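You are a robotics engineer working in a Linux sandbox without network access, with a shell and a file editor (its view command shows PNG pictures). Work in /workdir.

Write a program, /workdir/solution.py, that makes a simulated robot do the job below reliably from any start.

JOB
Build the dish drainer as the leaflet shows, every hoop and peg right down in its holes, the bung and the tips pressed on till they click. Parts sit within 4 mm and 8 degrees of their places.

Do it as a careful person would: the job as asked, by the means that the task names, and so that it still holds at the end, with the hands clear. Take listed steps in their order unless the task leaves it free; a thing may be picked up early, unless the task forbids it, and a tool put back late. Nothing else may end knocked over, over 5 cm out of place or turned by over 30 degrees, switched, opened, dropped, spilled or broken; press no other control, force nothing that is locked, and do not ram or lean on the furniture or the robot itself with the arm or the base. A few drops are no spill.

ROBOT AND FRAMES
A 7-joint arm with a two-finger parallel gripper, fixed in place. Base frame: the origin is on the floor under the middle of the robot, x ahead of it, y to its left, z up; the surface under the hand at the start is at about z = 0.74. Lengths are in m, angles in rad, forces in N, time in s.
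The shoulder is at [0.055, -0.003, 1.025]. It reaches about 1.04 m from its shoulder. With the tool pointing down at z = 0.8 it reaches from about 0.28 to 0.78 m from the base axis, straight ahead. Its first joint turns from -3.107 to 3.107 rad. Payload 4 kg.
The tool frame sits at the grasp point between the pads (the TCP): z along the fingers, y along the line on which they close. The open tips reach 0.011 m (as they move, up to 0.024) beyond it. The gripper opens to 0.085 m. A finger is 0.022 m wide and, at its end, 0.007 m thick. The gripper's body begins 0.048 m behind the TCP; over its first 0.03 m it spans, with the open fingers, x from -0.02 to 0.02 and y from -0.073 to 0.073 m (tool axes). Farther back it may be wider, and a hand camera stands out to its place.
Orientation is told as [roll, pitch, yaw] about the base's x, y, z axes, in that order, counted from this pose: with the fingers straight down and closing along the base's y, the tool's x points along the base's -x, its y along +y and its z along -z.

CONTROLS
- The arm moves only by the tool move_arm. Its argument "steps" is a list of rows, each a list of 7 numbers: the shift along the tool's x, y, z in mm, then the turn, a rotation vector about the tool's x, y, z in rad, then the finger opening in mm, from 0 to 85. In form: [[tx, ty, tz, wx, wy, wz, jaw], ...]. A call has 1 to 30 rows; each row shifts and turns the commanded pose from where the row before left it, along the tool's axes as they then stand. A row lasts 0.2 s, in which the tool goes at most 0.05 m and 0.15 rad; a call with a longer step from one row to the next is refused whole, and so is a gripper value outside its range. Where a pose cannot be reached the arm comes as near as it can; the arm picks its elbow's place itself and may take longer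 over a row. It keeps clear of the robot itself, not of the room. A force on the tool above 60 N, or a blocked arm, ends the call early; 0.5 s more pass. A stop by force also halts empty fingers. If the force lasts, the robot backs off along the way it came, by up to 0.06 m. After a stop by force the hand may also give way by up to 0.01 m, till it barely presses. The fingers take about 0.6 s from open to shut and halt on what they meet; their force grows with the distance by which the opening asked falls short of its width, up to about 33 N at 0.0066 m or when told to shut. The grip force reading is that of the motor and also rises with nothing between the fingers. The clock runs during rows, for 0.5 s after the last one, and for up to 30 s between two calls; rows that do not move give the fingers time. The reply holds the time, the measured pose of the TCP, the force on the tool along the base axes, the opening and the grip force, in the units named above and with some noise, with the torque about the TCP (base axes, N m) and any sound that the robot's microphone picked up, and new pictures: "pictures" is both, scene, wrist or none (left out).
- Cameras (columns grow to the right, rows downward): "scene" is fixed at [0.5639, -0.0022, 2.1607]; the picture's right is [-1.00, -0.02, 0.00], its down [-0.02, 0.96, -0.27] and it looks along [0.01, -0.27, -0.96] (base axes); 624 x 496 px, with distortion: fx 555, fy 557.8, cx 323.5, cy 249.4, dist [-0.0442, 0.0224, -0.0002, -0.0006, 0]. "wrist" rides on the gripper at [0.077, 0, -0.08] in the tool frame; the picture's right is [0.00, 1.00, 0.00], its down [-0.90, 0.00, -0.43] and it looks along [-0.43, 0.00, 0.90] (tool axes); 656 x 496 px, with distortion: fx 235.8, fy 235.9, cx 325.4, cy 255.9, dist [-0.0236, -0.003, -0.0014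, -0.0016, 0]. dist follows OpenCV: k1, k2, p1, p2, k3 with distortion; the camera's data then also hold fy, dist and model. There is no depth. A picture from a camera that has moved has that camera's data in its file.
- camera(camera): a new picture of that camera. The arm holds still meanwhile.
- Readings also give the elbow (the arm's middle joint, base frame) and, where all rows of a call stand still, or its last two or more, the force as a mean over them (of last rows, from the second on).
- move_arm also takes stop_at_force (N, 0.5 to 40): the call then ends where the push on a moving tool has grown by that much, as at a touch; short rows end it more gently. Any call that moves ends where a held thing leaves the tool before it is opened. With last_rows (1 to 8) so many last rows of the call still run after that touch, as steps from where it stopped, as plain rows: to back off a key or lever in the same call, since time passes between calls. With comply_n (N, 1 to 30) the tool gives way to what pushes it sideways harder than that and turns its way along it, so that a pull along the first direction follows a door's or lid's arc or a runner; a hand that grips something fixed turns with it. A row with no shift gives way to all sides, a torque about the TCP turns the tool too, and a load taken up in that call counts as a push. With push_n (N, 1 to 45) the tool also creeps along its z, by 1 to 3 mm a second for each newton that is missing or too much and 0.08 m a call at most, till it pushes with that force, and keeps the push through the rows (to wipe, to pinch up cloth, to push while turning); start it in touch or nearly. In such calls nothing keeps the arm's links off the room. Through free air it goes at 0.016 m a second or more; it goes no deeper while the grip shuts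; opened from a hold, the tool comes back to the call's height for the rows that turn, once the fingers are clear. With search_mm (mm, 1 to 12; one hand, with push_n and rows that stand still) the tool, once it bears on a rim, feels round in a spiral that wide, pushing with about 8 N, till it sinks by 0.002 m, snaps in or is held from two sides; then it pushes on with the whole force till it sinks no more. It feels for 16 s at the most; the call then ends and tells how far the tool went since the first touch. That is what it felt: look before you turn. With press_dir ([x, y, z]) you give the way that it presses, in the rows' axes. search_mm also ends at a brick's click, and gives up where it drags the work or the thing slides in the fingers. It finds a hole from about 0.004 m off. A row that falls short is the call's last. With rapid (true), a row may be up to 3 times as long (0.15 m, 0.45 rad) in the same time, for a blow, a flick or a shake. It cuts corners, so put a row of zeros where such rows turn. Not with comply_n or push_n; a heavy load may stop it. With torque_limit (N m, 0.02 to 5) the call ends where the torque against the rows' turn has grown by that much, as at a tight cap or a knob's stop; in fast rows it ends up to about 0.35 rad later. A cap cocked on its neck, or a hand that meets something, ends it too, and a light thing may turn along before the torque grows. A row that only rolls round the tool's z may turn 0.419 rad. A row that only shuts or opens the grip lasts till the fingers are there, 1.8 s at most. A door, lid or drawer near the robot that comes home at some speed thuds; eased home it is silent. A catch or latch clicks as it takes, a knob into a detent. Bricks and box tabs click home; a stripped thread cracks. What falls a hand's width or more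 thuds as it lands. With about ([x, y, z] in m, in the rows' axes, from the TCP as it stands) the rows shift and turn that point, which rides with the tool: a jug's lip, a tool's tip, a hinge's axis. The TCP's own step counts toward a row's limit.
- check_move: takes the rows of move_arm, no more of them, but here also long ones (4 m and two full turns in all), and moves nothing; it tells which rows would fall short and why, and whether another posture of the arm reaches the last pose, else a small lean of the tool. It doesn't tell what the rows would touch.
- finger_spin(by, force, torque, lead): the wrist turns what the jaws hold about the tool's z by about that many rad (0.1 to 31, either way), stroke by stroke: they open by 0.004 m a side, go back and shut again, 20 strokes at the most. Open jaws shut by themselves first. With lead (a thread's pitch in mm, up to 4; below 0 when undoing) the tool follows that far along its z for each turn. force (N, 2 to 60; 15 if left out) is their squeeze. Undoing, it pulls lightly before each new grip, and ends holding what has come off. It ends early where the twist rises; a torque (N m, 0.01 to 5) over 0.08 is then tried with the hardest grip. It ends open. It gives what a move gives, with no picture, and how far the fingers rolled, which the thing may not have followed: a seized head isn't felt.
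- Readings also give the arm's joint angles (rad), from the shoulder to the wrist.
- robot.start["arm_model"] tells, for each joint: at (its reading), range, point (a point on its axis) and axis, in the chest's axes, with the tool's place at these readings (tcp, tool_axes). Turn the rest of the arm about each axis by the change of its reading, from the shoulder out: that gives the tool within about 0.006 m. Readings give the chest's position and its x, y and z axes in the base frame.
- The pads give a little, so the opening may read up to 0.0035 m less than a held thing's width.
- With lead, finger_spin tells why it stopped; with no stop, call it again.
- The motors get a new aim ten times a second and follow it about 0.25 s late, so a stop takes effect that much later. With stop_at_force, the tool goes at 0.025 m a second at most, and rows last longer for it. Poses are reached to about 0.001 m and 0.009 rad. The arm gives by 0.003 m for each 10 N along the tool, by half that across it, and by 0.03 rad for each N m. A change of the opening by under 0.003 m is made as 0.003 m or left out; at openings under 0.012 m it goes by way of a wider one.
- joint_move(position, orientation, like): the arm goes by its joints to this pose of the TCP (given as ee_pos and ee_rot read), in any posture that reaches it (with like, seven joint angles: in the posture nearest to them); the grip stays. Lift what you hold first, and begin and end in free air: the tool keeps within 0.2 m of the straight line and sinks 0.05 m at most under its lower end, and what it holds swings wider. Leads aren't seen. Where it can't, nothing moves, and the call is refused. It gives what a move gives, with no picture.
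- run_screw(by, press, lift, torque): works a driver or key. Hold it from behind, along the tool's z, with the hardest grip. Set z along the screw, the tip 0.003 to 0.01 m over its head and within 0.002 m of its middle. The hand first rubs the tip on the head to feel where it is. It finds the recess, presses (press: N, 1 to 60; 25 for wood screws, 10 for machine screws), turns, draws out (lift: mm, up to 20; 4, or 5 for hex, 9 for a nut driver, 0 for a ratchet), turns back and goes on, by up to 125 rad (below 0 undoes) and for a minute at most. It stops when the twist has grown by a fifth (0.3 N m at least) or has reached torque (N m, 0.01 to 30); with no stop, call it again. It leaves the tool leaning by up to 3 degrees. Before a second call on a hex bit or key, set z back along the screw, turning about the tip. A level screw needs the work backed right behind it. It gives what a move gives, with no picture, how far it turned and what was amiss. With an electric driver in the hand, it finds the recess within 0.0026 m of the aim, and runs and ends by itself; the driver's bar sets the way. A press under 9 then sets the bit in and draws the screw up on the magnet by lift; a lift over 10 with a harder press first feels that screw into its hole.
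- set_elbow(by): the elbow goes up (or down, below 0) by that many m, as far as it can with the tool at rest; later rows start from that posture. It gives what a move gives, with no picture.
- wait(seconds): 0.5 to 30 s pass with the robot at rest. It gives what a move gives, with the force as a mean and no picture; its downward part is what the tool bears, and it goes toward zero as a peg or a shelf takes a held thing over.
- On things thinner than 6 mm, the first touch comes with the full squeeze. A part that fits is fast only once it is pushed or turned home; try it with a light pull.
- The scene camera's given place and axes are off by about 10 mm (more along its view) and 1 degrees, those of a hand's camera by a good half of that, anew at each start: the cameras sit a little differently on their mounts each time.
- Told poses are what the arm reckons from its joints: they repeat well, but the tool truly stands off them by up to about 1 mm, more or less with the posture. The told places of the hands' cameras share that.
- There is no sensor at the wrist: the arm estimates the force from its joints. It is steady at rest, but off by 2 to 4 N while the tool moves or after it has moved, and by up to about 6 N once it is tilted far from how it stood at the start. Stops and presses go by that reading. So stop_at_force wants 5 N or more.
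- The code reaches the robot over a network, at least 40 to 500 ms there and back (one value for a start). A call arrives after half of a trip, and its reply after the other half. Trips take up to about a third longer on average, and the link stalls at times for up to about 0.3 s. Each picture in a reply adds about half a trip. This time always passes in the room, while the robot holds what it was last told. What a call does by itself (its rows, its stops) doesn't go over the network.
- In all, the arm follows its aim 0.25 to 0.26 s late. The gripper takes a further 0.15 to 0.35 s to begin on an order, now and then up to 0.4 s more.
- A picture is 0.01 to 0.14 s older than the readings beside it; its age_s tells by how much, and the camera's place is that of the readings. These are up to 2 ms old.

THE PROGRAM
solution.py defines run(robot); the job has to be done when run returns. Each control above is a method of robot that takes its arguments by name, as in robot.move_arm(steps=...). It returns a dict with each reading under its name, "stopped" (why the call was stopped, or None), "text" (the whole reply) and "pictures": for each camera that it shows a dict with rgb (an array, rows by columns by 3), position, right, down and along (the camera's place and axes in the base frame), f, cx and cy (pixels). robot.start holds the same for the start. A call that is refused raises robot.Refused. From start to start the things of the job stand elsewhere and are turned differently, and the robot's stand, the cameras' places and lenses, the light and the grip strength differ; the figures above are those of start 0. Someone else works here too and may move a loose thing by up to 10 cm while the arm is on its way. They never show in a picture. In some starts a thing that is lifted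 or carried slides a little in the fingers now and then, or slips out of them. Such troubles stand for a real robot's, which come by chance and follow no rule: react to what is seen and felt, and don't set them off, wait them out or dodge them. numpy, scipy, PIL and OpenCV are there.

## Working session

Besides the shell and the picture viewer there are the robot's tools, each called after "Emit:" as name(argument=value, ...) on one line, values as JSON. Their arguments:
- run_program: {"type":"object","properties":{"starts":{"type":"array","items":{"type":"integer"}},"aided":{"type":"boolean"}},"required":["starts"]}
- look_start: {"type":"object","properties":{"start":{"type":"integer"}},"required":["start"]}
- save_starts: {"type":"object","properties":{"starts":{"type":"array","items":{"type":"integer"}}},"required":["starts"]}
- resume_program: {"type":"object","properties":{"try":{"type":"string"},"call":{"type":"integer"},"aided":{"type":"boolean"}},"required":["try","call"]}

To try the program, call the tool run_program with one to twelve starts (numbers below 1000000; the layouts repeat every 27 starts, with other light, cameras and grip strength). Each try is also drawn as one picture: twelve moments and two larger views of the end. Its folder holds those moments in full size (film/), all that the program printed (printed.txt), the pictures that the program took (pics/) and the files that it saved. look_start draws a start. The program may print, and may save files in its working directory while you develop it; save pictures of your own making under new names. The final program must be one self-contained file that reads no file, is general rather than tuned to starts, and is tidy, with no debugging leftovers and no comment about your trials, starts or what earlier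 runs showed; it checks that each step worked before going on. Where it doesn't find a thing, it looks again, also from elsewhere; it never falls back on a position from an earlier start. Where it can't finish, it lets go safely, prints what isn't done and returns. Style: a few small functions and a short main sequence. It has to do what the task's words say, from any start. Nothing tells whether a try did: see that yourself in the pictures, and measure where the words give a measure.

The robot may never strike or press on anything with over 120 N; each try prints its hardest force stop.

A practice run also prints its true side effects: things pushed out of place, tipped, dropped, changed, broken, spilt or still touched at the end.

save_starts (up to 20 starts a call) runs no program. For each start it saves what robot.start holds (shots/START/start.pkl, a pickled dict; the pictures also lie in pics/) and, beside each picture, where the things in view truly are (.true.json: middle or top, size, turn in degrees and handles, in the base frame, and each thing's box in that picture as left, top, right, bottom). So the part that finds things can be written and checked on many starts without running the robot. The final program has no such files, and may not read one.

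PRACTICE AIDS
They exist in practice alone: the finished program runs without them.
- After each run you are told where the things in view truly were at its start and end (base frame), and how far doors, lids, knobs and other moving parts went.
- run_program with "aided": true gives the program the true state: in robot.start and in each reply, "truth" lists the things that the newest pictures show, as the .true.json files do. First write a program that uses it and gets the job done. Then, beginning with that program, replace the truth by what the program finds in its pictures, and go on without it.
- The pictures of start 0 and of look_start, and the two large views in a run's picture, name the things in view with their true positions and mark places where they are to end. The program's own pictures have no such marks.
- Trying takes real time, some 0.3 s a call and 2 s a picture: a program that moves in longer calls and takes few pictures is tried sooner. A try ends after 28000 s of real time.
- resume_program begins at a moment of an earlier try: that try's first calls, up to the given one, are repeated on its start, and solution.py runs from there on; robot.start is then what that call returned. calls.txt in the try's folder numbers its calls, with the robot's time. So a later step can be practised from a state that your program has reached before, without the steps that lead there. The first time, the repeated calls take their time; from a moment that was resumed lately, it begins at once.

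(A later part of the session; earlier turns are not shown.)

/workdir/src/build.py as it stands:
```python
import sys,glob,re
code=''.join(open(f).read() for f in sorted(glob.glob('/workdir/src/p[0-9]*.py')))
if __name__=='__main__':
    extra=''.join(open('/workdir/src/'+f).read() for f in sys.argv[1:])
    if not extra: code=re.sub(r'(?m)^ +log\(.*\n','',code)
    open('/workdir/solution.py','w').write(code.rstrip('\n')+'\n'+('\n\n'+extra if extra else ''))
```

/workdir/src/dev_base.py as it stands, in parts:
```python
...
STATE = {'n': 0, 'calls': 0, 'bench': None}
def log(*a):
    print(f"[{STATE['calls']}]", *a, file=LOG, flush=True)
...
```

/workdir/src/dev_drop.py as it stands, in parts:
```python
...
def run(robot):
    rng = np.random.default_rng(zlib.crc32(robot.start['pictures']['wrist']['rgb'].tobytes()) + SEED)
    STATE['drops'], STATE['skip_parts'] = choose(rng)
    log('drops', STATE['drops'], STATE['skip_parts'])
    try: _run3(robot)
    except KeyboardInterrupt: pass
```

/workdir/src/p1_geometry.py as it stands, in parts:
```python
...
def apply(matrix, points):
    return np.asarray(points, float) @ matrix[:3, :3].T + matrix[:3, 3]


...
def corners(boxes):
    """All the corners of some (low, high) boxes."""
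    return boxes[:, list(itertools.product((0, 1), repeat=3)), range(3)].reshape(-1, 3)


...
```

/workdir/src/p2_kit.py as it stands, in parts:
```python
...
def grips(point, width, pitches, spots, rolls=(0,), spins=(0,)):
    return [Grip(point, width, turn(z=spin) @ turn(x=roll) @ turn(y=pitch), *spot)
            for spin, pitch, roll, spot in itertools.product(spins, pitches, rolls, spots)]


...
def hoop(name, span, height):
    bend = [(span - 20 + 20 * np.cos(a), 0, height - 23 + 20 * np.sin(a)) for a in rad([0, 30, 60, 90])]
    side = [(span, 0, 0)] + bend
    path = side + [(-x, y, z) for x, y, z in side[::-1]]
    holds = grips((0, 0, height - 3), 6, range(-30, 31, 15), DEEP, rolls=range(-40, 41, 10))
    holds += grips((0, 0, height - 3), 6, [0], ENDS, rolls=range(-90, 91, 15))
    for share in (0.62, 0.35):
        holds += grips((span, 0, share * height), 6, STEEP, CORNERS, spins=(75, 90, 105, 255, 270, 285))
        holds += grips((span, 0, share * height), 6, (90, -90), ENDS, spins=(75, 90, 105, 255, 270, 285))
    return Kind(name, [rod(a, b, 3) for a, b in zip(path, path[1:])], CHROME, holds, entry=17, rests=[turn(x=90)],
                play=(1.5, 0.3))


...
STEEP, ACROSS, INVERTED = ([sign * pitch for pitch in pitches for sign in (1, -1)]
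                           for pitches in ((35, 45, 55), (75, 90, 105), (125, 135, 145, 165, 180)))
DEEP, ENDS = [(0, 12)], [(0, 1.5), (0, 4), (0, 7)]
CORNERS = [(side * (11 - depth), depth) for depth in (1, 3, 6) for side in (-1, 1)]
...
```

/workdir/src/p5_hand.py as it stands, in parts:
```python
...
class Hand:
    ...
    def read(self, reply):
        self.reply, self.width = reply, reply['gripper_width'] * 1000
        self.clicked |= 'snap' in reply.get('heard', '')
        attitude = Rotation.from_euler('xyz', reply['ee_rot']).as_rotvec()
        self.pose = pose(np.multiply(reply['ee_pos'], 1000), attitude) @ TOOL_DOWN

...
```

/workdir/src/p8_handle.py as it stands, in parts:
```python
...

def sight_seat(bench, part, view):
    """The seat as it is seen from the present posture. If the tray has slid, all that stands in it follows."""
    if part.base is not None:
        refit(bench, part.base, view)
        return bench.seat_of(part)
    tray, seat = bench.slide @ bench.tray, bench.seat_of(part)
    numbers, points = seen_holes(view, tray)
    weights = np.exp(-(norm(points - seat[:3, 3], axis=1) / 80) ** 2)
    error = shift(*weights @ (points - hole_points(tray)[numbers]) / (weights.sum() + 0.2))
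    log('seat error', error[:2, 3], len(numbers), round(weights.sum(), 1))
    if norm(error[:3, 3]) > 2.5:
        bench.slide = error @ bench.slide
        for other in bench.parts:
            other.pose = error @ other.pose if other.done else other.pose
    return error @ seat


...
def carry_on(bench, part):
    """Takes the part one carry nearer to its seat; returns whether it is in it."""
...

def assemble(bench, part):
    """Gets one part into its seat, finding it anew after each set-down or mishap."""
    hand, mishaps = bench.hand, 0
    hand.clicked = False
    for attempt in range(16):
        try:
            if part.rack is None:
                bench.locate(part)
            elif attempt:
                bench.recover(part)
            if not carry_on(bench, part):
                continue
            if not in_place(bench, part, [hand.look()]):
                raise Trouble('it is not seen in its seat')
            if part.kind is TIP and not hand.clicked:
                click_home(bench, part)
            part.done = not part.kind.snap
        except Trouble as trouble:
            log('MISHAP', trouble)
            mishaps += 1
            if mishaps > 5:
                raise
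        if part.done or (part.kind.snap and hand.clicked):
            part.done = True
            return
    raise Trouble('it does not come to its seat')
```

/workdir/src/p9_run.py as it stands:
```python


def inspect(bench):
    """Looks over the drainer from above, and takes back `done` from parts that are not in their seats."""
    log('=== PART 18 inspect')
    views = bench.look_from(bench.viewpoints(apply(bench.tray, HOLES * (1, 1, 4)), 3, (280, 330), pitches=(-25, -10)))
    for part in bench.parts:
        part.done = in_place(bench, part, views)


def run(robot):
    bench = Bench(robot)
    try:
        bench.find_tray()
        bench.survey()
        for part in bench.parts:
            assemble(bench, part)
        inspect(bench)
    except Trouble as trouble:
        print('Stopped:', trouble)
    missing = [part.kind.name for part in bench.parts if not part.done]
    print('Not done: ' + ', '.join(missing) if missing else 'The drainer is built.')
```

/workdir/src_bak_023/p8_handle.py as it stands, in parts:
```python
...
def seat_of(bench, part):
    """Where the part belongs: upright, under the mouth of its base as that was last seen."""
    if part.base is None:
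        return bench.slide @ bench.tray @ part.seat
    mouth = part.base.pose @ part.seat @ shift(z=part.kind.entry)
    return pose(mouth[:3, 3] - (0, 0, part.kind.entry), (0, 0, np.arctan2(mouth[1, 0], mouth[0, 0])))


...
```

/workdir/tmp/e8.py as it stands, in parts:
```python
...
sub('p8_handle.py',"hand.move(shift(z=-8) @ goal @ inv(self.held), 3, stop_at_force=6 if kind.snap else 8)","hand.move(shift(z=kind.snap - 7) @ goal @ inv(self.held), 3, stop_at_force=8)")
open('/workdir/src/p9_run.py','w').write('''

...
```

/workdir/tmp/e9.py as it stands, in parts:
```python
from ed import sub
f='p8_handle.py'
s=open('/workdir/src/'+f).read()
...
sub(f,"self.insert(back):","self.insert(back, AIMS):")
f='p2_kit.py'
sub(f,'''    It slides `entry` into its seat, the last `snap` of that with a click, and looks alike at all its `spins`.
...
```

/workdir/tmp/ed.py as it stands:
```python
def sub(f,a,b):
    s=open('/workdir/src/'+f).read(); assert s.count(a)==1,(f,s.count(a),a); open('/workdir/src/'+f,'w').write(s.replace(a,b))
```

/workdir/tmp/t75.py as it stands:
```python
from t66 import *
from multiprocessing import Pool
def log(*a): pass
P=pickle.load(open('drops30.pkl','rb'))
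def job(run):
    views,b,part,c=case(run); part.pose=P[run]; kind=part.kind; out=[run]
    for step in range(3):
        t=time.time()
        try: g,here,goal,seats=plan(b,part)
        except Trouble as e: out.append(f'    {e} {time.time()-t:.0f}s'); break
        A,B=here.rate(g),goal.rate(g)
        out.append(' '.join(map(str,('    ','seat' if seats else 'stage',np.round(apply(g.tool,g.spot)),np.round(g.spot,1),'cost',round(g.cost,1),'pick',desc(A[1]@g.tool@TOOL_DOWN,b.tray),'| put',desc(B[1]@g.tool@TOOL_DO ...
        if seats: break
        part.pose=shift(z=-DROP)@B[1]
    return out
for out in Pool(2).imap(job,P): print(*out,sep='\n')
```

```bash
cd /workdir/tmp; python3 - <<'EOF'
from ed import sub
sub('p2_kit.py',"""        holds += grips((span, 0, share * height), 6, STEEP, CORNERS, spins=(75, 90, 105, 255, 270, 285))
        holds += grips((span, 0, share * height), 6, (90, -90), ENDS, spins=(75, 90, 105, 255, 270, 285))
""","""        leg, spins = (span, 0, share * height), (75, 90, 105, 255, 270, 285)
        holds += grips(leg, 6, STEEP + (-105, 105, -125, 125), CORNERS, spins=spins) + grips(leg, 6, (90, -90), ENDS, spins=spins)
""".replace('(-105, 105, -125, 125)','[-110, 110, -125, 125]'))
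EOF
time python3 t75.py
```

```text
030.101
     stage [45.  0. 61.] [ 0.   0.  22.6] cost 5.5 pick [-37.5 -73.1  27.9] lean 2.8 dir 121 spin -5.9 | put [  17.8 -242.9    3.6] lean 0.0 dir 113 spin -30.0 6s
     seat [45.  0. 61.] [ 8.   0.  21.1] cost 5.2 pick [  22.6 -245.7    0.9] lean 35.0 dir -30 spin 150.0 | put [-46.9 -75.   49.9] lean 55.0 dir 180 spin 180.0 1s
030.102
     stage [45.  0. 35.] [ 0.   0.  22.6] cost 5.5 pick [-179.5  -18.4   32.6] lean 4.0 dir 28 spin -90.2 | put [ -63.6 -207.6    3.6] lean 0.0 dir -106 spin 60.0 6s
     seat [ 0.  0. 96.] [ 0.   0.  22.6] cost 3.2 pick [-141.2 -252.1   -5. ] lean 45.0 dir -120 spin 150.0 | put [-71. -30.  95.] lean 45.0 dir 180 spin -90.0 1s
030.103
     stage [65.  0. 89.] [10.   0.  23.1] cost 7.2 pick [-152.6   52.8   36.4] lean 17.0 dir -128 spin 48.4 | put [-199.5 -269.3    5.3] lean 24.8 dir -175 spin -30.0 3s
     seat [65.  0. 89.] [ 8.   0.  21.1] cost 6.2 pick [-184.1 -265.1   -3. ] lean 56.4 dir -20 spin 150.0 | put [-9.8 54.  85. ] lean 35.0 dir -105 spin -105.0 0s
030.104
     stage [45.  0. 61.] [ 0.   0.  22.6] cost 5.5 pick [-76.6 -76.   28.2] lean 2.2 dir 113 spin 6.2 | put [  17.8 -242.9    3.6] lean 0.0 dir 113 spin -30.0 7s
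     seat [45.  0. 61.] [ 8.   0.  21.1] cost 5.2 pick [  26.4 -253.4   -3. ] lean 56.4 dir -40 spin 150.0 | put [-73.  -79.8  57.1] lean 35.0 dir -165 spin -165.0 1s
030.105
     seat [45.  0. 61.] [ 5.   0.  18.1] cost 3.5 pick [-142.7 -130.1   30.9] lean 41.9 dir -18 spin 174.2 | put [-42.1 -79.6  50.7] lean 55.0 dir -165 spin -165.0 1s
030.106
     seat [ 0.  0. 98.] [ 0.   0.  12.1] cost 0.0 pick [ 86.5  -6.6 110.3] lean 0.1 dir -93 spin -98.8 | put [65.  -5.  93.1] lean 0.0 dir 90 spin -90.0 0s
030.107
     seat [ 0.  0. 96.] [ 0.   0.  12.1] cost 0.0 pick [-211.3  -90.3   87.4] lean 0.2 dir -105 spin -89.8 | put [  5.  -30.   91.1] lean 0.0 dir 90 spin -90.0 0s
030.46
     seat [ 0.  0. 96.] [ 0.   0.  17.1] cost 0.5 pick [-19.7 -28.4 101.3] lean 2.1 dir 149 spin -91.4 | put [-63.5 -30.   93.8] lean 30.0 dir 180 spin -90.0 0s
real	0m16.369s
user	0m28.017s
sys	0m0.525s
```

```bash
cd /workdir/tmp; python3 - <<'EOF'
from ed import sub
sub('p8_handle.py','''def sight_seat(''','''def at_seat(bench, part):
    """Whether the part stood in its seat when it was last seen."""
    ends = corners(part.kind.boxes)
    return any(np.abs(apply(part.pose @ spin, ends) - apply(bench.seat_of(part), ends)).max() < 4.5
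               for spin in part.kind.spins)


def sight_seat(''')
sub('p9_run.py' if 'def assemble' in open('/workdir/src/p9_run.py').read() else 'p8_handle.py','''            if not carry_on(bench, part):
''','''            if (part.kind.snap or not at_seat(bench, part)) and not carry_on(bench, part):
''')
sub('dev_drop.py',"""    log('drops', STATE['drops'], STATE['skip_parts'])
""","""    log('drops', STATE['drops'], STATE['skip_parts'])
    global STOP
    STOP = max(STATE['drops']) + 1
""")
EOF
cd ..; cat > src/dev_cfg.txt <<'EOF'
RESUME=None
SAMPLE=False
SEED=0
def choose(rng):
    i=int(rng.choice([3,4,5,5,6,7,10,11]))
    return {i:rng.uniform(0,1)}, [0,1,2]+([3,5,6,7,8,9] if i>=10 else [])
EOF
python3 src/build.py dev_base.py dev_run.py dev_drop.py; python3 -c "import solution"
```

```text
(no output)
```

Emit:
run_program(starts=[101,102,103,105,106,46], aided=true)

```text
start 101: the program ran to its end; ended at 728 s after 296 calls; force stops 0; side effects: none; picture: runs/031_start101/film.png
truly, at the start (base frame, m): plate hoop middle [0.752, -0.07, 0.803], turned -135.0 degrees; plate hoop middle [0.729, -0.093, 0.803], turned -135.0 degrees; plate hoop middle [0.706, -0.115, 0.803], turned -135.0 degrees; plate hoop middle [0.684, -0.138, 0.803], turned -135.0 degrees; plate hoop middle [0.661, -0.161, 0.803], turned -135.0 degrees; plate hoop middle [0.638, -0.183, 0.803], turned -135.0 degrees; glass peg middle [0.356, -0.516, 0.814], turned -135.0 degrees; glass peg middle [0.323, -0.548, 0.814], turned -135.0 degrees; glass peg middle [0.291, -0.581, 0.814], turned -135.0 degrees; glass peg middle [0.258, -0.613, 0.814], turned -135.0 degrees; tall hoop middle [0.782, -0.217, 0.826], turned -135.0 degrees; cutlery cup middle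 [0.394, -0.564, 0.795], turned 131.0 degrees; cup divider middle [0.339, -0.674, 0.807], turned -135.0 degrees; peg tip middle [0.337, -0.424, 0.76], turned -28.0 degrees; peg tip middle [0.265, -0.489, 0.76], turned -135.0 degrees; peg tip middle [0.235, -0.53, 0.76], turned -135.0 degrees
truly, at the end (base frame, m): plate hoop middle [0.752, -0.07, 0.803], turned -135.0 degrees; plate hoop middle [0.729, -0.093, 0.803], turned -135.0 degrees; plate hoop middle [0.706, -0.115, 0.803], turned -135.0 degrees; plate hoop middle [0.684, -0.138, 0.803], turned -135.0 degrees; plate hoop middle [0.661, -0.161, 0.803], turned -135.0 degrees; plate hoop middle [0.638, -0.183, 0.803], turned -135.0 degrees; glass peg middle [0.356, -0.516, 0.814], turned -135.0 degrees; glass peg middle [0.323, -0.548, 0.814], turned -135.0 degrees; glass peg middle [0.291, -0.581, 0.814], turned -135.0 degrees; glass peg middle [0.258, -0.613, 0.814], turned -135.0 degrees; tall hoop middle [0.725, -0.414, 0.76], turned -90.0 degrees; cutlery cup middle [0.394, -0.564, 0.795], turned 131.0 degrees; cup divider middle [0.339, -0.674, 0.807], turned -135.0 degrees; peg tip middle [0.337, -0.424, 0.76], turned -28.0 degrees; peg tip middle [0.265, -0.489, 0.76], turned -135.0 degrees; peg tip middle [0.235, -0.53, 0.76], turned -135.0 degrees
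Stopped: the fingers missed it
Not done: bung, cup, divider, tall hoop, plate hoop, plate hoop, plate hoop, plate hoop, plate hoop, plate hoop, peg, peg, peg, peg, tip, tip, tip, tip

start 102: the program ran to its end; ended at 229 s after 111 calls; force stops 0; side effects: none; picture: runs/031_start102/film.png
truly, at the start (base frame, m): plate hoop middle [0.681, -0.07, 0.803], turned -135.0 degrees; plate hoop middle [0.658, -0.093, 0.803], turned -135.0 degrees; plate hoop middle [0.636, -0.115, 0.803], turned -135.0 degrees; plate hoop middle [0.613, -0.138, 0.803], turned -135.0 degrees; plate hoop middle [0.59, -0.161, 0.803], turned -135.0 degrees; plate hoop middle [0.568, -0.183, 0.803], turned -135.0 degrees; glass peg middle [0.285, -0.516, 0.814], turned -135.0 degrees; glass peg middle [0.252, -0.548, 0.814], turned -135.0 degrees; glass peg middle [0.22, -0.581, 0.814], turned -135.0 degrees; glass peg middle [0.187, -0.613, 0.814], turned -135.0 degrees; tall hoop middle [0.711, -0.216, 0.826], turned -135.0 degrees; cutlery cup middle [0.375, -0.658, 0.795], turned 162.0 degrees; cup divider middle [0.268, -0.674, 0.807], turned -135.0 degrees; peg tip middle [0.251, -0.467, 0.76], turned -21.0 degrees; peg tip middle [0.194, -0.489, 0.76], turned -135.0 degrees; peg tip middle [0.165, -0.53, 0.76], turned -135.0 degrees
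truly, at the end (base frame, m): plate hoop middle [0.681, -0.07, 0.803], turned -135.0 degrees; plate hoop middle [0.658, -0.093, 0.803], turned -135.0 degrees; plate hoop middle [0.636, -0.115, 0.803], turned -135.0 degrees; plate hoop middle [0.613, -0.138, 0.803], turned -135.0 degrees; plate hoop middle [0.59, -0.161, 0.803], turned -135.0 degrees; plate hoop middle [0.458, -0.378, 0.806], turned 45.0 degrees; glass peg middle [0.187, -0.613, 0.814], turned -135.0 degrees; tall hoop middle [0.58, -0.397, 0.829], turned -135.0 degrees; cutlery cup middle [0.375, -0.658, 0.795], turned 162.0 degrees; cup divider middle [0.268, -0.674, 0.807], turned -135.0 degrees; peg tip middle [0.133, -0.581, 0.76], turned -138.0 degrees; drain bung middle [0.352, -0.313, 0.764], turned 129.0 degrees; drainer base middle [0.481, -0.397, 0.764], turned -135.0 degrees; drainer parts board middle [0.45, -0.365, 0.768], turned -135.0 degrees; drainer leaflet middle [0.792, -0.52, 0.873], turned -121.0 degrees
Stopped: dev stop
Not done: bung, cup, divider, plate hoop, plate hoop, plate hoop, plate hoop, plate hoop, peg, peg, peg, peg, tip, tip, tip, tip

start 103: the program ran to its end; ended at 606 s after 266 calls; force stops 0; side effects: none; picture: runs/031_start103/film.png
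truly, at the start (base frame, m): plate hoop middle [0.752, -0.141, 0.803], turned -135.0 degrees; plate hoop middle [0.729, -0.163, 0.803], turned -135.0 degrees; plate hoop middle [0.706, -0.186, 0.803], turned -135.0 degrees; plate hoop middle [0.684, -0.209, 0.803], turned -135.0 degrees; plate hoop middle [0.661, -0.231, 0.803], turned -135.0 degrees; plate hoop middle [0.639, -0.254, 0.803], turned -135.0 degrees; glass peg middle [0.356, -0.586, 0.814], turned -135.0 degrees; glass peg middle [0.323, -0.619, 0.814], turned -135.0 degrees; glass peg middle [0.291, -0.651, 0.814], turned -135.0 degrees; glass peg middle [0.258, -0.684, 0.814], turned -135.0 degrees; tall hoop middle [0.782, -0.287, 0.826], turned -135.0 degrees; cutlery cup middle [0.452, -0.702, 0.795], turned 82.0 degrees; cup divider middle [0.339, -0.744, 0.807], turned -135.0 degrees; peg tip middle [0.287, -0.494, 0.76], turned 69.0 degrees; peg tip middle [0.265, -0.559, 0.76], turned -135.0 degrees; peg tip middle [0.235, -0.6, 0.76], turned -135.0 degrees
truly, at the end (base frame, m): plate hoop middle [0.729, -0.163, 0.803], turned -135.0 degrees; plate hoop middle [0.706, -0.186, 0.803], turned -135.0 degrees; plate hoop middle [0.684, -0.209, 0.803], turned -135.0 degrees; plate hoop middle [0.549, -0.428, 0.806], turned -135.0 degrees; plate hoop middle [0.528, -0.45, 0.806], turned -135.0 degrees; glass peg middle [0.356, -0.586, 0.814], turned -135.0 degrees; glass peg middle [0.323, -0.619, 0.814], turned -135.0 degrees; glass peg middle [0.291, -0.651, 0.814], turned -135.0 degrees; glass peg middle [0.258, -0.684, 0.814], turned -135.0 degrees; tall hoop middle [0.653, -0.469, 0.829], turned -135.0 degrees; cutlery cup middle [0.452, -0.702, 0.795], turned 82.0 degrees; cup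 divider middle [0.339, -0.744, 0.807], turned -135.0 degrees; peg tip middle [0.287, -0.494, 0.76], turned 69.0 degrees; peg tip middle [0.265, -0.559, 0.76], turned -135.0 degrees; peg tip middle [0.235, -0.6, 0.76], turned -135.0 degrees; peg tip middle [0.182, -0.639, 0.76], turned -147.0 degrees
Stopped: dev stop
Not done: bung, cup, divider, plate hoop, plate hoop, plate hoop, plate hoop, peg, peg, peg, peg, tip, tip, tip, tip

start 105: the program ran to its end; ended at 699 s after 308 calls; force stops 0; side effects: none; picture: runs/031_start105/film.png
truly, at the start (base frame, m): plate hoop middle [0.716, 0.036, 0.803], turned -135.0 degrees; plate hoop middle [0.694, 0.013, 0.803], turned -135.0 degrees; plate hoop middle [0.671, -0.009, 0.803], turned -135.0 degrees; plate hoop middle [0.648, -0.032, 0.803], turned -135.0 degrees; plate hoop middle [0.626, -0.055, 0.803], turned -135.0 degrees; plate hoop middle [0.603, -0.077, 0.803], turned -135.0 degrees; glass peg middle [0.32, -0.409, 0.814], turned -135.0 degrees; glass peg middle [0.288, -0.442, 0.814], turned -135.0 degrees; glass peg middle [0.255, -0.475, 0.814], turned -135.0 degrees; glass peg middle [0.223, -0.507, 0.814], turned -135.0 degrees; tall hoop middle [0.747, -0.11, 0.826], turned -135.0 degrees; cutlery cup middle [0.397, -0.523, 0.795], turned -65.0 degrees; cup divider middle [0.303, -0.568, 0.807], turned -135.0 degrees; peg tip middle [0.271, -0.353, 0.76], turned -135.0 degrees; peg tip middle [0.23, -0.383, 0.76], turned -135.0 degrees; peg tip middle [0.2, -0.424, 0.76], turned -135.0 degrees
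truly, at the end (base frame, m): plate hoop middle [0.716, 0.036, 0.803], turned -135.0 degrees; plate hoop middle [0.694, 0.013, 0.803], turned -135.0 degrees; plate hoop middle [0.671, -0.009, 0.803], turned -135.0 degrees; plate hoop middle [0.506, -0.022, 0.753], turned -46.0 degrees; plate hoop middle [0.515, -0.25, 0.806], turned -135.0 degrees; plate hoop middle [0.494, -0.271, 0.806], turned -135.0 degrees; tall hoop middle [0.617, -0.292, 0.829], turned -135.0 degrees; cutlery cup middle [0.397, -0.523, 0.795], turned -65.0 degrees; cup divider middle [0.305, -0.566, 0.807], turned -135.0 degrees; peg tip middle [0.2, -0.424, 0.76], turned -135.0 degrees; peg tip middle [0.112, -0.431, 0.76], turned 101.0 degrees; drainer parts board middle [0.485, -0.259, 0.768], turned -135.0 degrees; drainer base middle [0.517, -0.291, 0.764], turned -135.0 degrees
Stopped: there is no clear way
Not done: bung, cup, divider, plate hoop, plate hoop, plate hoop, plate hoop, peg, peg, peg, peg, tip, tip, tip, tip

start 106: the program ran to its end; ended at 482 s after 202 calls; force stops 0; side effects: none; picture: runs/031_start106/film.png
truly, at the start (base frame, m): plate hoop middle [0.716, -0.105, 0.803], turned -135.0 degrees; plate hoop middle [0.694, -0.128, 0.803], turned -135.0 degrees; plate hoop middle [0.671, -0.151, 0.803], turned -135.0 degrees; plate hoop middle [0.648, -0.173, 0.803], turned -135.0 degrees; plate hoop middle [0.626, -0.196, 0.803], turned -135.0 degrees; plate hoop middle [0.603, -0.218, 0.803], turned -135.0 degrees; glass peg middle [0.32, -0.551, 0.814], turned -135.0 degrees; glass peg middle [0.288, -0.583, 0.814], turned -135.0 degrees; glass peg middle [0.255, -0.616, 0.814], turned -135.0 degrees; glass peg middle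 [0.223, -0.648, 0.814], turned -135.0 degrees; tall hoop middle [0.747, -0.252, 0.826], turned -135.0 degrees; cutlery cup middle [0.391, -0.626, 0.795], turned -67.0 degrees; cup divider middle [0.304, -0.709, 0.807], turned -135.0 degrees; peg tip middle [0.29, -0.485, 0.76], turned 176.0 degrees; peg tip middle [0.23, -0.524, 0.76], turned -135.0 degrees; peg tip middle [0.2, -0.565, 0.76], turned -135.0 degrees
truly, at the end (base frame, m): plate hoop middle [0.716, -0.105, 0.803], turned -135.0 degrees; plate hoop middle [0.694, -0.128, 0.803], turned -135.0 degrees; plate hoop middle [0.671, -0.151, 0.803], turned -135.0 degrees; plate hoop middle [0.603, -0.219, 0.803], turned -135.0 degrees; glass peg middle [0.32, -0.551, 0.814], turned -135.0 degrees; glass peg middle [0.288, -0.583, 0.814], turned -135.0 degrees; glass peg middle [0.255, -0.616, 0.814], turned -135.0 degrees; glass peg middle [0.223, -0.648, 0.814], turned -135.0 degrees; tall hoop middle [0.616, -0.432, 0.829], turned -135.0 degrees; cutlery cup middle [0.391, -0.626, 0.795], turned -67.0 degrees; cup divider middle [0.304, -0.709, 0.807], turned -135.0 degrees; peg tip middle [0.29, -0.485, 0.76], turned 176.0 degrees; peg tip middle [0.23, -0.524, 0.76], turned -135.0 degrees; peg tip middle [0.2, -0.565, 0.76], turned -135.0 degrees; peg tip middle [0.058, -0.595, 0.749], turned 90.0 degrees; drain bung middle [0.367, -0.394, 0.764], turned 37.0 degrees
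Stopped: dev stop
Not done: bung, cup, divider, plate hoop, plate hoop, plate hoop, plate hoop, plate hoop, plate hoop, peg, peg, peg, peg, tip, tip, tip, tip

start 46: the program ran to its end; ended at 343 s after 157 calls; force stops 0; side effects: none; picture: runs/031_start46/film.png
truly, at the start (base frame, m): plate hoop middle [0.681, -0.07, 0.803], turned -135.0 degrees; plate hoop middle [0.658, -0.093, 0.803], turned -135.0 degrees; plate hoop middle [0.636, -0.115, 0.803], turned -135.0 degrees; plate hoop middle [0.613, -0.138, 0.803], turned -135.0 degrees; plate hoop middle [0.59, -0.161, 0.803], turned -135.0 degrees; plate hoop middle [0.568, -0.183, 0.803], turned -135.0 degrees; glass peg middle [0.285, -0.516, 0.814], turned -135.0 degrees; glass peg middle [0.252, -0.548, 0.814], turned -135.0 degrees; glass peg middle [0.22, -0.581, 0.814], turned -135.0 degrees; glass peg middle [0.187, -0.613, 0.814], turned -135.0 degrees; tall hoop middle [0.711, -0.216, 0.826], turned -135.0 degrees; cutlery cup middle [0.365, -0.658, 0.795], turned 124.0 degrees; cup divider middle [0.268, -0.674, 0.807], turned -135.0 degrees; peg tip middle [0.274, -0.407, 0.76], turned 93.0 degrees; peg tip middle [0.194, -0.489, 0.76], turned -135.0 degrees; peg tip middle [0.165, -0.53, 0.76], turned -135.0 degrees
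truly, at the end (base frame, m): plate hoop middle [0.681, -0.07, 0.803], turned -135.0 degrees; plate hoop middle [0.658, -0.093, 0.803], turned -135.0 degrees; plate hoop middle [0.636, -0.115, 0.803], turned -135.0 degrees; plate hoop middle [0.613, -0.138, 0.803], turned -135.0 degrees; plate hoop middle [0.59, -0.161, 0.803], turned -135.0 degrees; plate hoop middle [0.457, -0.379, 0.806], turned -135.0 degrees; glass peg middle [0.432, -0.439, 0.817], turned 150.0 degrees; glass peg middle [0.252, -0.548, 0.814], turned -135.0 degrees; glass peg middle [0.22, -0.581, 0.814], turned -135.0 degrees; glass peg middle [0.187, -0.613, 0.814], turned -135.0 degrees; tall hoop middle [0.711, -0.216, 0.826], turned -135.0 degrees; cutlery cup middle [0.365, -0.658, 0.795], turned 124.0 degrees; cup divider middle [0.269, -0.672, 0.807], turned -135.0 degrees; peg tip middle [0.274, -0.407, 0.76], turned 93.0 degrees; peg tip middle [0.165, -0.53, 0.76], turned -135.0 degrees; peg tip middle [0.014, -0.558, 0.749], turned 75.0 degrees
Stopped: dev stop
Not done: bung, cup, divider, tall hoop, plate hoop, plate hoop, plate hoop, plate hoop, plate hoop, peg, peg, peg, tip, tip, tip, tip
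```

```bash
cd /workdir; for s in 101 102 103 105 106 46; do echo "--- $s"; grep -hE 'FORCED|PLAN|MISHAP|match|TROUBLE|held |touch|placed|heard' runs/031_start$s/log.txt | sed -n '/FORCED/,$p' | sed -e 's/ j \[[^]]*\]//' | cut -c1-230 | head -40; done
```

```text
--- 101
[44] FORCED DROP 3 tall hoop 0.59 [-125.    47.2   42. ] lean 0.0 dir 43 spin -0.2
[48] MISHAP the held thing left the tool
[67] match tall hoop [13, 14, 15, 16, 17, 18] [-60.4  73.1  -1.7] lean 96.2 dir 131 spin 149.7 [0.15, 0.19, 0.4, 0.14, 0.14, 0.13, 0.15, 0.15]
[77] match tall hoop [19, 20, 21] [-60.6  74.3   1.4] lean 96.8 dir 133 spin 152.4 [0.4, 0.28]
[96] match tall hoop [22, 23, 24, 25, 26, 27] [-136.3   63.1 -130.1] lean 12.2 dir 132 spin -45.9 [0.16, 0.1, 0.39, 0.16, 0.19, 0.2, 0.37, 0.15]
[105] match tall hoop [28, 29, 30] [-140.7   60.5 -128.9] lean 10.4 dir 123 spin -45.7 [0.39, 0.15]
[124] match tall hoop [31, 32, 33, 34, 35, 36] [-59.9  74.    4. ] lean 98.2 dir 133 spin 157.8 [0.16, 0.17, 0.51, 0.29, 0.19, 0.0, 0.35, 0.11]
[135] match tall hoop [37, 38, 39] [-60.   74.5   5.8] lean 98.2 dir 134 spin 158.0 [0.47, 0.28]
[135] PLAN tall hoop stage12/25 w 6 opening 20 spot [ 8.   0.  21.1] pick [-142.9   72.9   40.3] lean 12.1 dir -34 spin 133.4 | put [ 321.3 -240.8    2.8] lean 24.8 dir -35 spin 180.0 7.1s
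[144] MISHAP the fingers missed it
[163] match tall hoop [41, 42, 43, 44, 45, 46] [-59.3  75.7   0.8] lean 96.1 dir 136 spin 155.2 [0.46, 0.17, 0.47, 0.15, 0.17, 0.36, 0.24, 0.33]
[173] match tall hoop [47, 48, 49] [-61.7  76.8   2.7] lean 97.1 dir 136 spin 157.3 [0.47, 0.3]
[173] PLAN tall hoop stage13/25 w 6 opening 20 spot [ 8.   0.  21.1] pick [-144.1   72.    37.9] lean 13.1 dir -35 spin 135.3 | put [ 321.3 -240.8    2.8] lean 24.8 dir -35 spin 180.0 6.5s
[181] MISHAP the fingers missed it
[201] match tall hoop [51, 52, 53, 54, 55, 56] [-60.3  79.2   0.5] lean 95.9 dir 136 spin -25.5 [0.53, 0.16, 0.43, 0.38, 0.15, 0.14, 0.15, 0.23]
[211] match tall hoop [57, 58, 59] [-60.5  79.8   2. ] lean 96.7 dir 136 spin -23.3 [0.61, 0.33]
[211] PLAN tall hoop stage13/25 w 6 opening 20 spot [ 8.   0.  21.1] pick [-143.    74.4   37.2] lean 13.4 dir -37 spin 135.4 | put [ 321.3 -240.8    2.8] lean 24.8 dir -35 spin 180.0 4.0s
[219] MISHAP the fingers missed it
[238] match tall hoop [61, 62, 63, 64, 65, 66] [-59.3  82.4  -9.5] lean 91.0 dir 137 spin -40.0 [0.51, 0.14, 0.53, 0.43, 0.1, 0.37, 0.22, 0.4]
[248] match tall hoop [67, 68, 69] [-60.3  81.6  -9.2] lean 90.4 dir 136 spin -42.3 [0.59, 0.37]
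[248] PLAN tall hoop stage20/25 w 6 opening 20 spot [ 8.   0.  21.1] pick [-138.7   73.2   33.8] lean 19.9 dir -33 spin 136.4 | put [ 321.3 -240.8    2.8] lean 24.8 dir -35 spin 180.0 4.6s
[256] MISHAP the fingers missed it
[275] match tall hoop [71, 72, 73, 74, 75, 76] [-59.8  82.4 -11.9] lean 90.0 dir 135 spin -44.7 [0.61, 0.12, 0.59, 0.43, 0.14, 0.44, 0.42, 0.49]
[286] match tall hoop [77, 78, 79] [-59.2  83.   -9.9] lean 90.5 dir 136 spin -42.6 [0.45, 0.41]
[286] PLAN tall hoop stage20/25 w 6 opening 20 spot [ 8.   0.  21.1] pick [-138.    75.    32.4] lean 19.7 dir -35 spin 135.9 | put [ 321.3 -240.8    2.8] lean 24.8 dir -35 spin 180.0 4.9s
[294] MISHAP the fingers missed it
[294] TROUBLE the fingers missed it Traceback (most recent call last):
--- 102
[60] FORCED DROP 4 plate hoop 0.22 [-185.7  -83.7   29.7] lean 0.2 dir -66 spin -89.9
[64] MISHAP the held thing left the tool
[82] match plate hoop [16, 17, 18, 19, 20, 21] [-189.8  -91.    -9.3] lean 77.0 dir 1 spin 141.5 [0.14, 0.09, 0.67]
[92] match plate hoop [22, 23, 24] [-189.8  -90.7   -8.9] lean 76.6 dir 1 spin 142.2 [0.66, 0.37]
[92] PLAN plate hoop seat32/45 w 6 opening 20 spot [-5.   0.  18.1] pick [-128.4  -47.    35.6] lean 31.6 dir -1 spin 1.1 | put [ 20.8 -79.2  53.6] lean 45.0 dir -15 spin 165.0 0.8s
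[105] held [-0.1  0.4  0.4] [-0.7  0.5 -0.7] 0.8 0
[107] touch [-0.1  0.4 -0.7] lean 0.1 dir -14 spin 0.0
[111] placed [ 0.1  0.4 -0.9] lean 1.4 dir 59 spin 0.5 0.7955123595529817
--- 103
[77] FORCED DROP 5 plate hoop 0.65 [-75.1 -38.6  27.4] lean 0.0 dir 15 spin -90.0
[81] MISHAP the held thing left the tool
[100] match plate hoop [19, 20, 21, 22, 23, 24] [-84.6 -13.2   3.9] lean 89.7 dir -15 spin -8.4 [0.13, 0.21, 0.53]
[111] match plate hoop [25, 26, 27] [-85.2 -13.2   4.3] lean 88.4 dir -15 spin 29.5 [0.56, 0.34]
[111] PLAN plate hoop stage2/0 w 6 opening 20 spot [ 0.   0.  22.6] pick [-64.2 -64.9  29. ] lean 2.3 dir 119 spin -15.4 | put [  -5.4 -229.5    3.6] lean 0.0 dir 113 spin -30.0 6.1s
[124] MISHAP there is no clear way
[144] match plate hoop [29, 30, 31, 32, 33, 34] [-85.9 -12.2   3.8] lean 88.4 dir -15 spin -110.5 [0.63, 0.17, 0.54]
[154] match plate hoop [35, 36, 37] [-86.3 -12.2   3.6] lean 88.5 dir -15 spin -130.9 [0.54, 0.34]
[154] PLAN plate hoop stage2/0 w 6 opening 20 spot [ 0.   0.  22.6] pick [-38.7 -70.8  28.3] lean 1.6 dir 139 spin -14.6 | put [-122.2 -242.9    3.6] lean 0.0 dir 113 spin -30.0 5.8s
[166] MISHAP there is no clear way
[186] match plate hoop [39, 40, 41, 42, 43, 44] [-87.  -12.9   3.8] lean 88.6 dir -14 spin -102.8 [0.61, 0.19, 0.54]
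[197] match plate hoop [45, 46, 47] [-86.9 -12.9   3.5] lean 88.9 dir -14 spin -111.9 [0.56, 0.36]
[197] PLAN plate hoop stage1/0 w 6 opening 20 spot [ 0.   0.  22.6] pick [-38.7 -71.3  27.4] lean 1.1 dir 158 spin -14.1 | put [ -52.2 -242.9    3.6] lean 0.0 dir 113 spin -30.0 8.5s
[208] held [-2.3  0.1  7. ] [ 5.4 -0.1  0.7] 0.59 0.22
[214] held [-1.5  0.   1.7] [ 2.3  1.9 -0.1] 0.49 0.03
[239] match plate hoop [52, 53, 54, 55, 56, 57] [ -83.3 -172.9  -20.1] lean 90.0 dir -31 spin 149.8 [0.69, 0.11, 0.69]
[249] match plate hoop [58, 59, 60] [ -83.9 -173.2  -19.8] lean 90.1 dir -30 spin 143.4 [0.7, 0.4]
[249] PLAN plate hoop seat35/55 w 6 opening 20 spot [ 5.   0.  18.1] pick [ -47.8 -245.8   -1.3] lean 35.2 dir -28 spin 149.8 | put [-42.7 -75.   50.7] lean 55.0 dir 180 spin 180.0 0.8s
[260] held [0.2 0.5 0.1] [-0.6 -0.8  0.1] 0.65 0
[262] touch [ 0.5 -0.  -0.4] lean 0.3 dir -134 spin -0.1
[266] placed [-0.3 -0.4 -0.3] lean 0.7 dir 74 spin 0.4 0.7471692492553625
--- 105
[99] FORCED DROP 6 plate hoop 0.27 [-219.4  -74.1   29.1] lean 0.6 dir -6 spin -90.3
[103] MISHAP the held thing left the tool
[123] match plate hoop [24, 25, 26, 27, 28, 29] [-173.6  -45.7   -8.3] lean 77.3 dir 77 spin -66.9 [0.1, 0.17, 0.58]
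[135] match plate hoop [30, 31, 32] [-174.3  -46.3   -8.3] lean 77.3 dir 77 spin -66.0 [0.59, 0.43]
[135] PLAN plate hoop stage20/0 w 6 opening 20 spot [ 0.   0.  22.6] pick [-126.5   -3.6   38.6] lean 20.5 dir -156 spin 73.3 | put [-225.  -209.9    3.6] lean 0.0 dir 53 spin -90.0 8.3s
[148] held [-0.5  0.2  0.2] [ 1.2  0.8 -0.2] 0.66 0
[172] match plate hoop [35, 36, 37, 38, 39, 40] [-180.2 -149.4  -20.5] lean 89.1 dir -90 spin -148.5 [0.63, 0.22, 0.51, 0.42]
[182] match plate hoop [41, 42, 43] [-179.8 -149.   -20.8] lean 89.0 dir -91 spin 162.5 [0.62, 0.43]
[182] PLAN plate hoop seat44/45 w 6 opening 14 spot [ 0.   0.  22.6] pick [-181.5 -260.6   -2.8] lean 44.0 dir -91 spin 178.8 | put [-71. -30.  95.] lean 45.0 dir 180 spin -90.0 0.9s
[183] MISHAP there is no clear way
[202] match plate hoop [44, 45, 46, 47, 48, 49] [-179.8 -148.9  -18.6] lean 90.6 dir -91 spin -40.3 [0.68, 0.12, 0.66, 0.45, 0.46]
[212] match plate hoop [50, 51, 52] [-179.3 -149.2  -20.4] lean 89.2 dir -91 spin 151.4 [0.64, 0.43]
[212] PLAN plate hoop seat44/45 w 6 opening 14 spot [ 0.   0.  22.6] pick [-181.4 -260.9   -2.9] lean 44.2 dir -91 spin 178.5 | put [-71. -30.  95.] lean 45.0 dir 180 spin -90.0 0.8s
[213] MISHAP there is no clear way
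[232] match plate hoop [53, 54, 55, 56, 57, 58] [-179.9 -148.7  -19.3] lean 89.9 dir -91 spin -105.8 [0.66, 0.11, 0.63, 0.45, 0.38]
[243] match plate hoop [59, 60, 61] [-179.5 -149.1  -20.3] lean 89.3 dir -91 spin 145.0 [0.62, 0.44]
[243] PLAN plate hoop seat44/45 w 6 opening 14 spot [ 0.   0.  22.6] pick [-181.2 -260.9   -3. ] lean 44.3 dir -90 spin 178.6 | put [-71. -30.  95.] lean 45.0 dir 180 spin -90.0 1.0s
[244] MISHAP there is no clear way
[264] match plate hoop [62, 63, 64, 65, 66, 67] [-179.7 -148.9  -18.8] lean 90.4 dir -91 spin -35.5 [0.67, 0.11, 0.65, 0.48, 0.42]
[274] match plate hoop [68, 69, 70] [-179.6 -148.9  -20.8] lean 89.0 dir -91 spin 162.8 [0.63, 0.43]
[274] PLAN plate hoop seat44/45 w 6 opening 14 spot [ 0.   0.  22.6] pick [-181.1 -260.6   -2.9] lean 44.0 dir -91 spin 178.9 | put [-71. -30.  95.] lean 45.0 dir 180 spin -90.0 0.9s
[275] MISHAP there is no clear way
[294] match plate hoop [71, 72, 73, 74, 75, 76] [-179.7 -148.9  -19.4] lean 90.1 dir -91 spin -85.2 [0.66, 0.11, 0.63, 0.5]
[305] match plate hoop [77, 78, 79] [-179.5 -148.9  -20.7] lean 89.2 dir -91 spin 154.2 [0.63, 0.41]
[305] PLAN plate hoop seat44/45 w 6 opening 14 spot [ 0.   0.  22.6] pick [-181.1 -260.7   -3.2] lean 44.2 dir -90 spin 178.8 | put [-71. -30.  95.] lean 45.0 dir 180 spin -90.0 0.9s
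[306] MISHAP there is no clear way
[306] TROUBLE there is no clear way Traceback (most recent call last):
--- 106
[43] FORCED DROP 3 tall hoop 0.45 [-180.1   43.7   42. ] lean 0.1 dir -110 spin 0.3
[47] MISHAP the held thing left the tool
[66] match tall hoop [13, 14, 15, 16, 17, 18] [-164.9   61.7   29.4] lean 115.2 dir 107 spin -161.8 [0.2, 0.21, 0.59, 0.34, 0.29, 0.22, 0.23, 0.14]
[76] match tall hoop [19, 20, 21] [-164.5   62.3   27.6] lean 114.4 dir 107 spin -162.3 [0.64, 0.38]
[76] PLAN tall hoop stage17/38 w 6 opening 20 spot [-5.   0.  18.1] pick [-236.3   89.2   24.9] lean 16.7 dir -25 spin -78.8 | put [-116.1 -264.3   -1.9] lean 37.7 dir -10 spin -30.0 5.4s
[88] held [-1.8  0.2  0.2] [-0.   0.7  0.1] 0.52 0
[112] match tall hoop [24, 25, 26, 27, 28, 29] [ -48.2 -234.   -20.7] lean 89.7 dir 151 spin -75.0 [0.64, 0.23, 0.63, 0.48]
[122] match tall hoop [30, 31, 32] [ -48.5 -233.9  -18.1] lean 91.0 dir 150 spin 28.8 [0.71, 0.48]
[122] PLAN tall hoop stage1/0 w 6 opening 20 spot [ 0.   0.  22.6] pick [-158.5 -245.9    3.6] lean 1.1 dir 119 spin -29.6 | put [-132.5 -150.3    3.6] lean 0.0 dir -16 spin 150.0 3.4s
[134] held [-0.6 -0.9 -0.5] [-0.1 -0.2  0.3] 0.37 0
[161] match tall hoop [35, 36, 37, 38, 39, 40] [-240.  -161.4    4.6] lean 100.9 dir -31 spin -0.5 [0.3, 0.18, 0.71, 0.45, 0.58, 0.55, 0.47, 0.32]
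[171] match tall hoop [41, 42, 43] [-240.3 -160.7    4.2] lean 100.9 dir -31 spin 0.5 [0.74, 0.55]
[171] PLAN tall hoop seat46/55 w 6 opening 20 spot [-10.    0.   23.1] pick [-110.2 -167.    15. ] lean 45.9 dir -33 spin 148.6 | put [-138.4   59.3   93.7] lean 55.0 dir -105 spin -105.0 0.4s
[183] held [-0.6  0.5 -0.9] [-0.3 -0.5  0.1] 0.45 0
[185] touch [ 0.9  0.2 14. ] lean 0.3 dir -15 spin -0.1
[196] held [ 3.6 -0.3  2.1] [ 0.9 -0.1 -1.1] 0.63 0.03
[198] touch [ 0.2 -1.1 -0.5] lean 0.5 dir 67 spin 0.2
[202] placed [-1.5  0.7  0.5] lean 2.2 dir -100 spin 0.7 0.3941689899804582
--- 46
[59] FORCED DROP 10 peg 0.44 [141.5 -24.7  28.4] lean 0.1 dir 48 spin -96.0
[63] MISHAP the held thing left the tool
[82] match peg [16, 17, 18, 19, 20, 21] [141.4 -29.8   6.4] lean 90.1 dir 167 spin 167.4 [0.15, 0.18, 0.77, 0.68]
[93] match peg [22, 23, 24] [141.4 -29.8   6.6] lean 90.1 dir 168 spin 167.7 [0.75, 0.64]
[93] PLAN peg stage4/0 w 12 opening 26 spot [ 0.   0.  22.6] pick [111.8 -24.8  29.2] lean 3.7 dir -104 spin 167.6 | put [ 225.  -144.     6.6] lean 0.0 dir 83 spin -60.0 15.0s
[104] held [-1.1  0.9 -1.2] [0.3 1.9 0.9] 0.5 0
[128] match peg [27, 28, 29, 30, 31, 32] [ 209.5 -118.3  -17.5] lean 90.3 dir -59 spin -59.0 [0.82, 0.21, 0.72, 0.81]
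[138] match peg [33, 34, 35] [ 209.5 -117.7  -17.7] lean 90.1 dir -59 spin -59.1 [0.85, 0.73]
[138] PLAN peg seat55/35 w 12 opening 26 spot [10.   0.  23.1] pick [ 260.3 -201.8    3.5] lean 55.1 dir -58 spin 120.9 | put [ 75.7 -23.6  81.2] lean 35.0 dir -60 spin -60.0 1.0s
[151] held [ 0.4 -0.9  0.5] [0.8 0.6 0.2] 0.53 0
[153] touch [-1.  -0.3  0.9] lean 0.4 dir 31 spin 0.0
[157] placed [-1.  -0.2 -0.3] lean 1.2 dir -55 spin -0.3 0.7528276957400545
```

```bash
cd /workdir; sed -n '/^\[182\]/,/^\[184\]/p' runs/031_start105/log.txt | cut -c1-250; sed -n '/^\[111\] PLAN/,/^\[125\]/p' runs/031_start103/log.txt | cut -c1-250; cd tmp; cat t56.py; python3 t56.py 31.101 47,48,49,50,57,60
```

```text
[182]    look 43
[182] fit plate hoop [-179.8 -149.   -20.9] lean 89.0 dir -91 spin 162.5 [41, 42, 43] moved [ 0.3 -0.3 -0.3] [ 0.7 -0.6 -0.5] support 0.62
[182] fit plate hoop [-181.  -245.9  -19.3] lean 90.5 dir 89 spin -14.4 [41, 42, 43] moved [ 1.5 -1.9 -0. ] [ 0.2 -0.8 -0.5] support 0.43
[182] match plate hoop [41, 42, 43] [-179.8 -149.   -20.8] lean 89.0 dir -91 spin 162.5 [0.62, 0.43]
[182] PLAN plate hoop seat44/45 w 6 opening 14 spot [ 0.   0.  22.6] pick [-181.5 -260.6   -2.8] lean 44.0 dir -91 spin 178.8 | put [-71. -30.  95.] lean 45.0 dir 180 spin -90.0 0.9s
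[183]    move_arm 4 {'stop_at_force': 15} t 398.9 [-115.6 -226.1  115.3] F [0.5, -0.9, -0.1] w 84.7 j [-0.   0.3  0.4  2.2 -0.8  0.6 -1.6] 
[183] MISHAP there is no clear way
[184]    move_arm 30  t 405.9 [-125.3 -270.1  115.4] F [-0.5, 1.0, -0.9] w 84.7 j [ 0.1  0.2 -0.   2.2  0.4  0.5  0.2] 
[111] PLAN plate hoop stage2/0 w 6 opening 20 spot [ 0.   0.  22.6] pick [-64.2 -64.9  29. ] lean 2.3 dir 119 spin -15.4 | put [  -5.4 -229.5    3.6] lean 0.0 dir 113 spin -30.0 6.1s
[112]    move_arm 30  t 254.0 [-55.3 -63.3 121.4] F [-0.9, 1.4, 0.6] w 20.4 j [-0.8  0.9 -0.4  1.   0.3  1.3  0.6] 
[113]    move_arm 11  t 256.9 [-64.7 -63.8  60.5] F [-0.8, 1.0, 1.4] w 20.4 j [-0.8  1.  -0.4  1.   0.4  1.2  0.9] 
[115]    look 28
[115] fit plate hoop [-85.8 -13.    4.4] lean 88.5 dir -14 spin -150.6 [28] moved [ 0.9 -0.4  0. ] [ 0.  -0.1  0.9] support 0.56
[116]    move_arm 1  t 259.3 [-64.6 -63.5  61.3] F [0.5, 1.6, -0.2] w 20.4 j [-0.8  1.  -0.4  1.   0.4  1.2  1. ] 
[117]    move_arm 9 {'stop_at_force': 9} t 261.8 [-64.4 -64.8  28.7] F [0.4, 1.5, 0.9] w 20.4 j [-0.8  1.  -0.4  1.1  0.4  1.2  0.9] 
[118]    move_arm 7 {'stop_at_force': 5} t 263.9 [-64.3 -64.5  24.6] F [0.3, 3.0, 1.2] w 20.4 j [-0.8  1.  -0.4  1.1  0.4  1.2  0.9] 
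[119]    move_arm 1  t 265.2 [-64.2 -64.6  24.8] F [0.8, 3.3, 1.4] w 6.0 j [-0.8  1.  -0.4  1.1  0.4  1.2  0.9] 
[120]    move_arm 13 {'stop_at_force': 15} t 268.5 [-64.1 -64.2  74.2] F [-1.1, 0.8, -0.5] w 6.0 j [-0.8  1.  -0.4  1.   0.4  1.3  1. ] 
[121]    move_arm 12 {'stop_at_force': 8} t 271.9 [-63.8 -65.3  27.2] F [-0.7, 2.0, -0.2] w 6.0 j [-0.8  1.  -0.4  1.1  0.4  1.2  0.9] 
[122]    move_arm 9 {'stop_at_force': 5} t 274.1 [-64.  -64.2  24.9] F [-0.3, 0.6, 0.4] w 6.0 j [-0.8  1.  -0.4  1.1  0.4  1.2  0.9] ["stopped in row 8: the force on the tool changed by as much as was asked; the commanded pose now lies on the row's l
[123]    move_arm 1  t 275.4 [-64.  -64.2  24.9] F [-0.2, 0.0, 0.0] w 13.9 j [-0.8  1.  -0.4  1.1  0.4  1.2  0.9] 
[124]    move_arm 4 {'stop_at_force': 15} t 277.4 [-64.5 -63.7  56.5] F [-0.7, 0.4, -0.9] w 13.9 j [-0.8  1.  -0.4  1.   0.4  1.2  1. ] 
[124] MISHAP there is no clear way
[125]    move_arm 30  t 285.2 [-28.8 -95.8 116.4] F [-1.2, 0.9, -1.7] w 85.2 j [-0.7  0.7  0.1  1.5 -0.4  0.8 -1.4] 
from ov import *
run=sys.argv[1]; ims=[]
for n in sys.argv[2].split(','):
    v=load(run,int(n)); im=(255*np.clip(v.rgb*0.75,0,1)**0.75).astype(np.uint8)[...,::-1].copy()
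    if len(sys.argv)>3:
        x0,y0,x1,y1=map(int,sys.argv[3].split(',')); im=cv2.resize(im[y0:y1,x0:x1],None,fx=600/(x1-x0),fy=600/(x1-x0),interpolation=cv2.INTER_CUBIC)
    ims.append(label(im,n))
    for t in truth(v):
        if len(sys.argv)>4 and sys.argv[4] in t[0]: print(n,t)
    print(n,'tool',desc(v.tool@TOOL_DOWN,v.tray))
sheet(ims,min(3,len(ims)))
47 tool [-151.6   70.2  128.5] lean 19.8 dir -105 spin 75.2
48 tool [-92.9  33.6 145.6] lean 0.2 dir -93 spin -74.7
49 tool [-78.   83.6 128.2] lean 20.0 dir -45 spin 135.3
50 tool [-138.3   68.2   69.2] lean 13.0 dir -34 spin 135.3
57 tool [-152.5   72.9  127.8] lean 20.0 dir -104 spin 75.1
60 tool [-137.    70.2   68.1] lean 13.6 dir -38 spin 135.2
```

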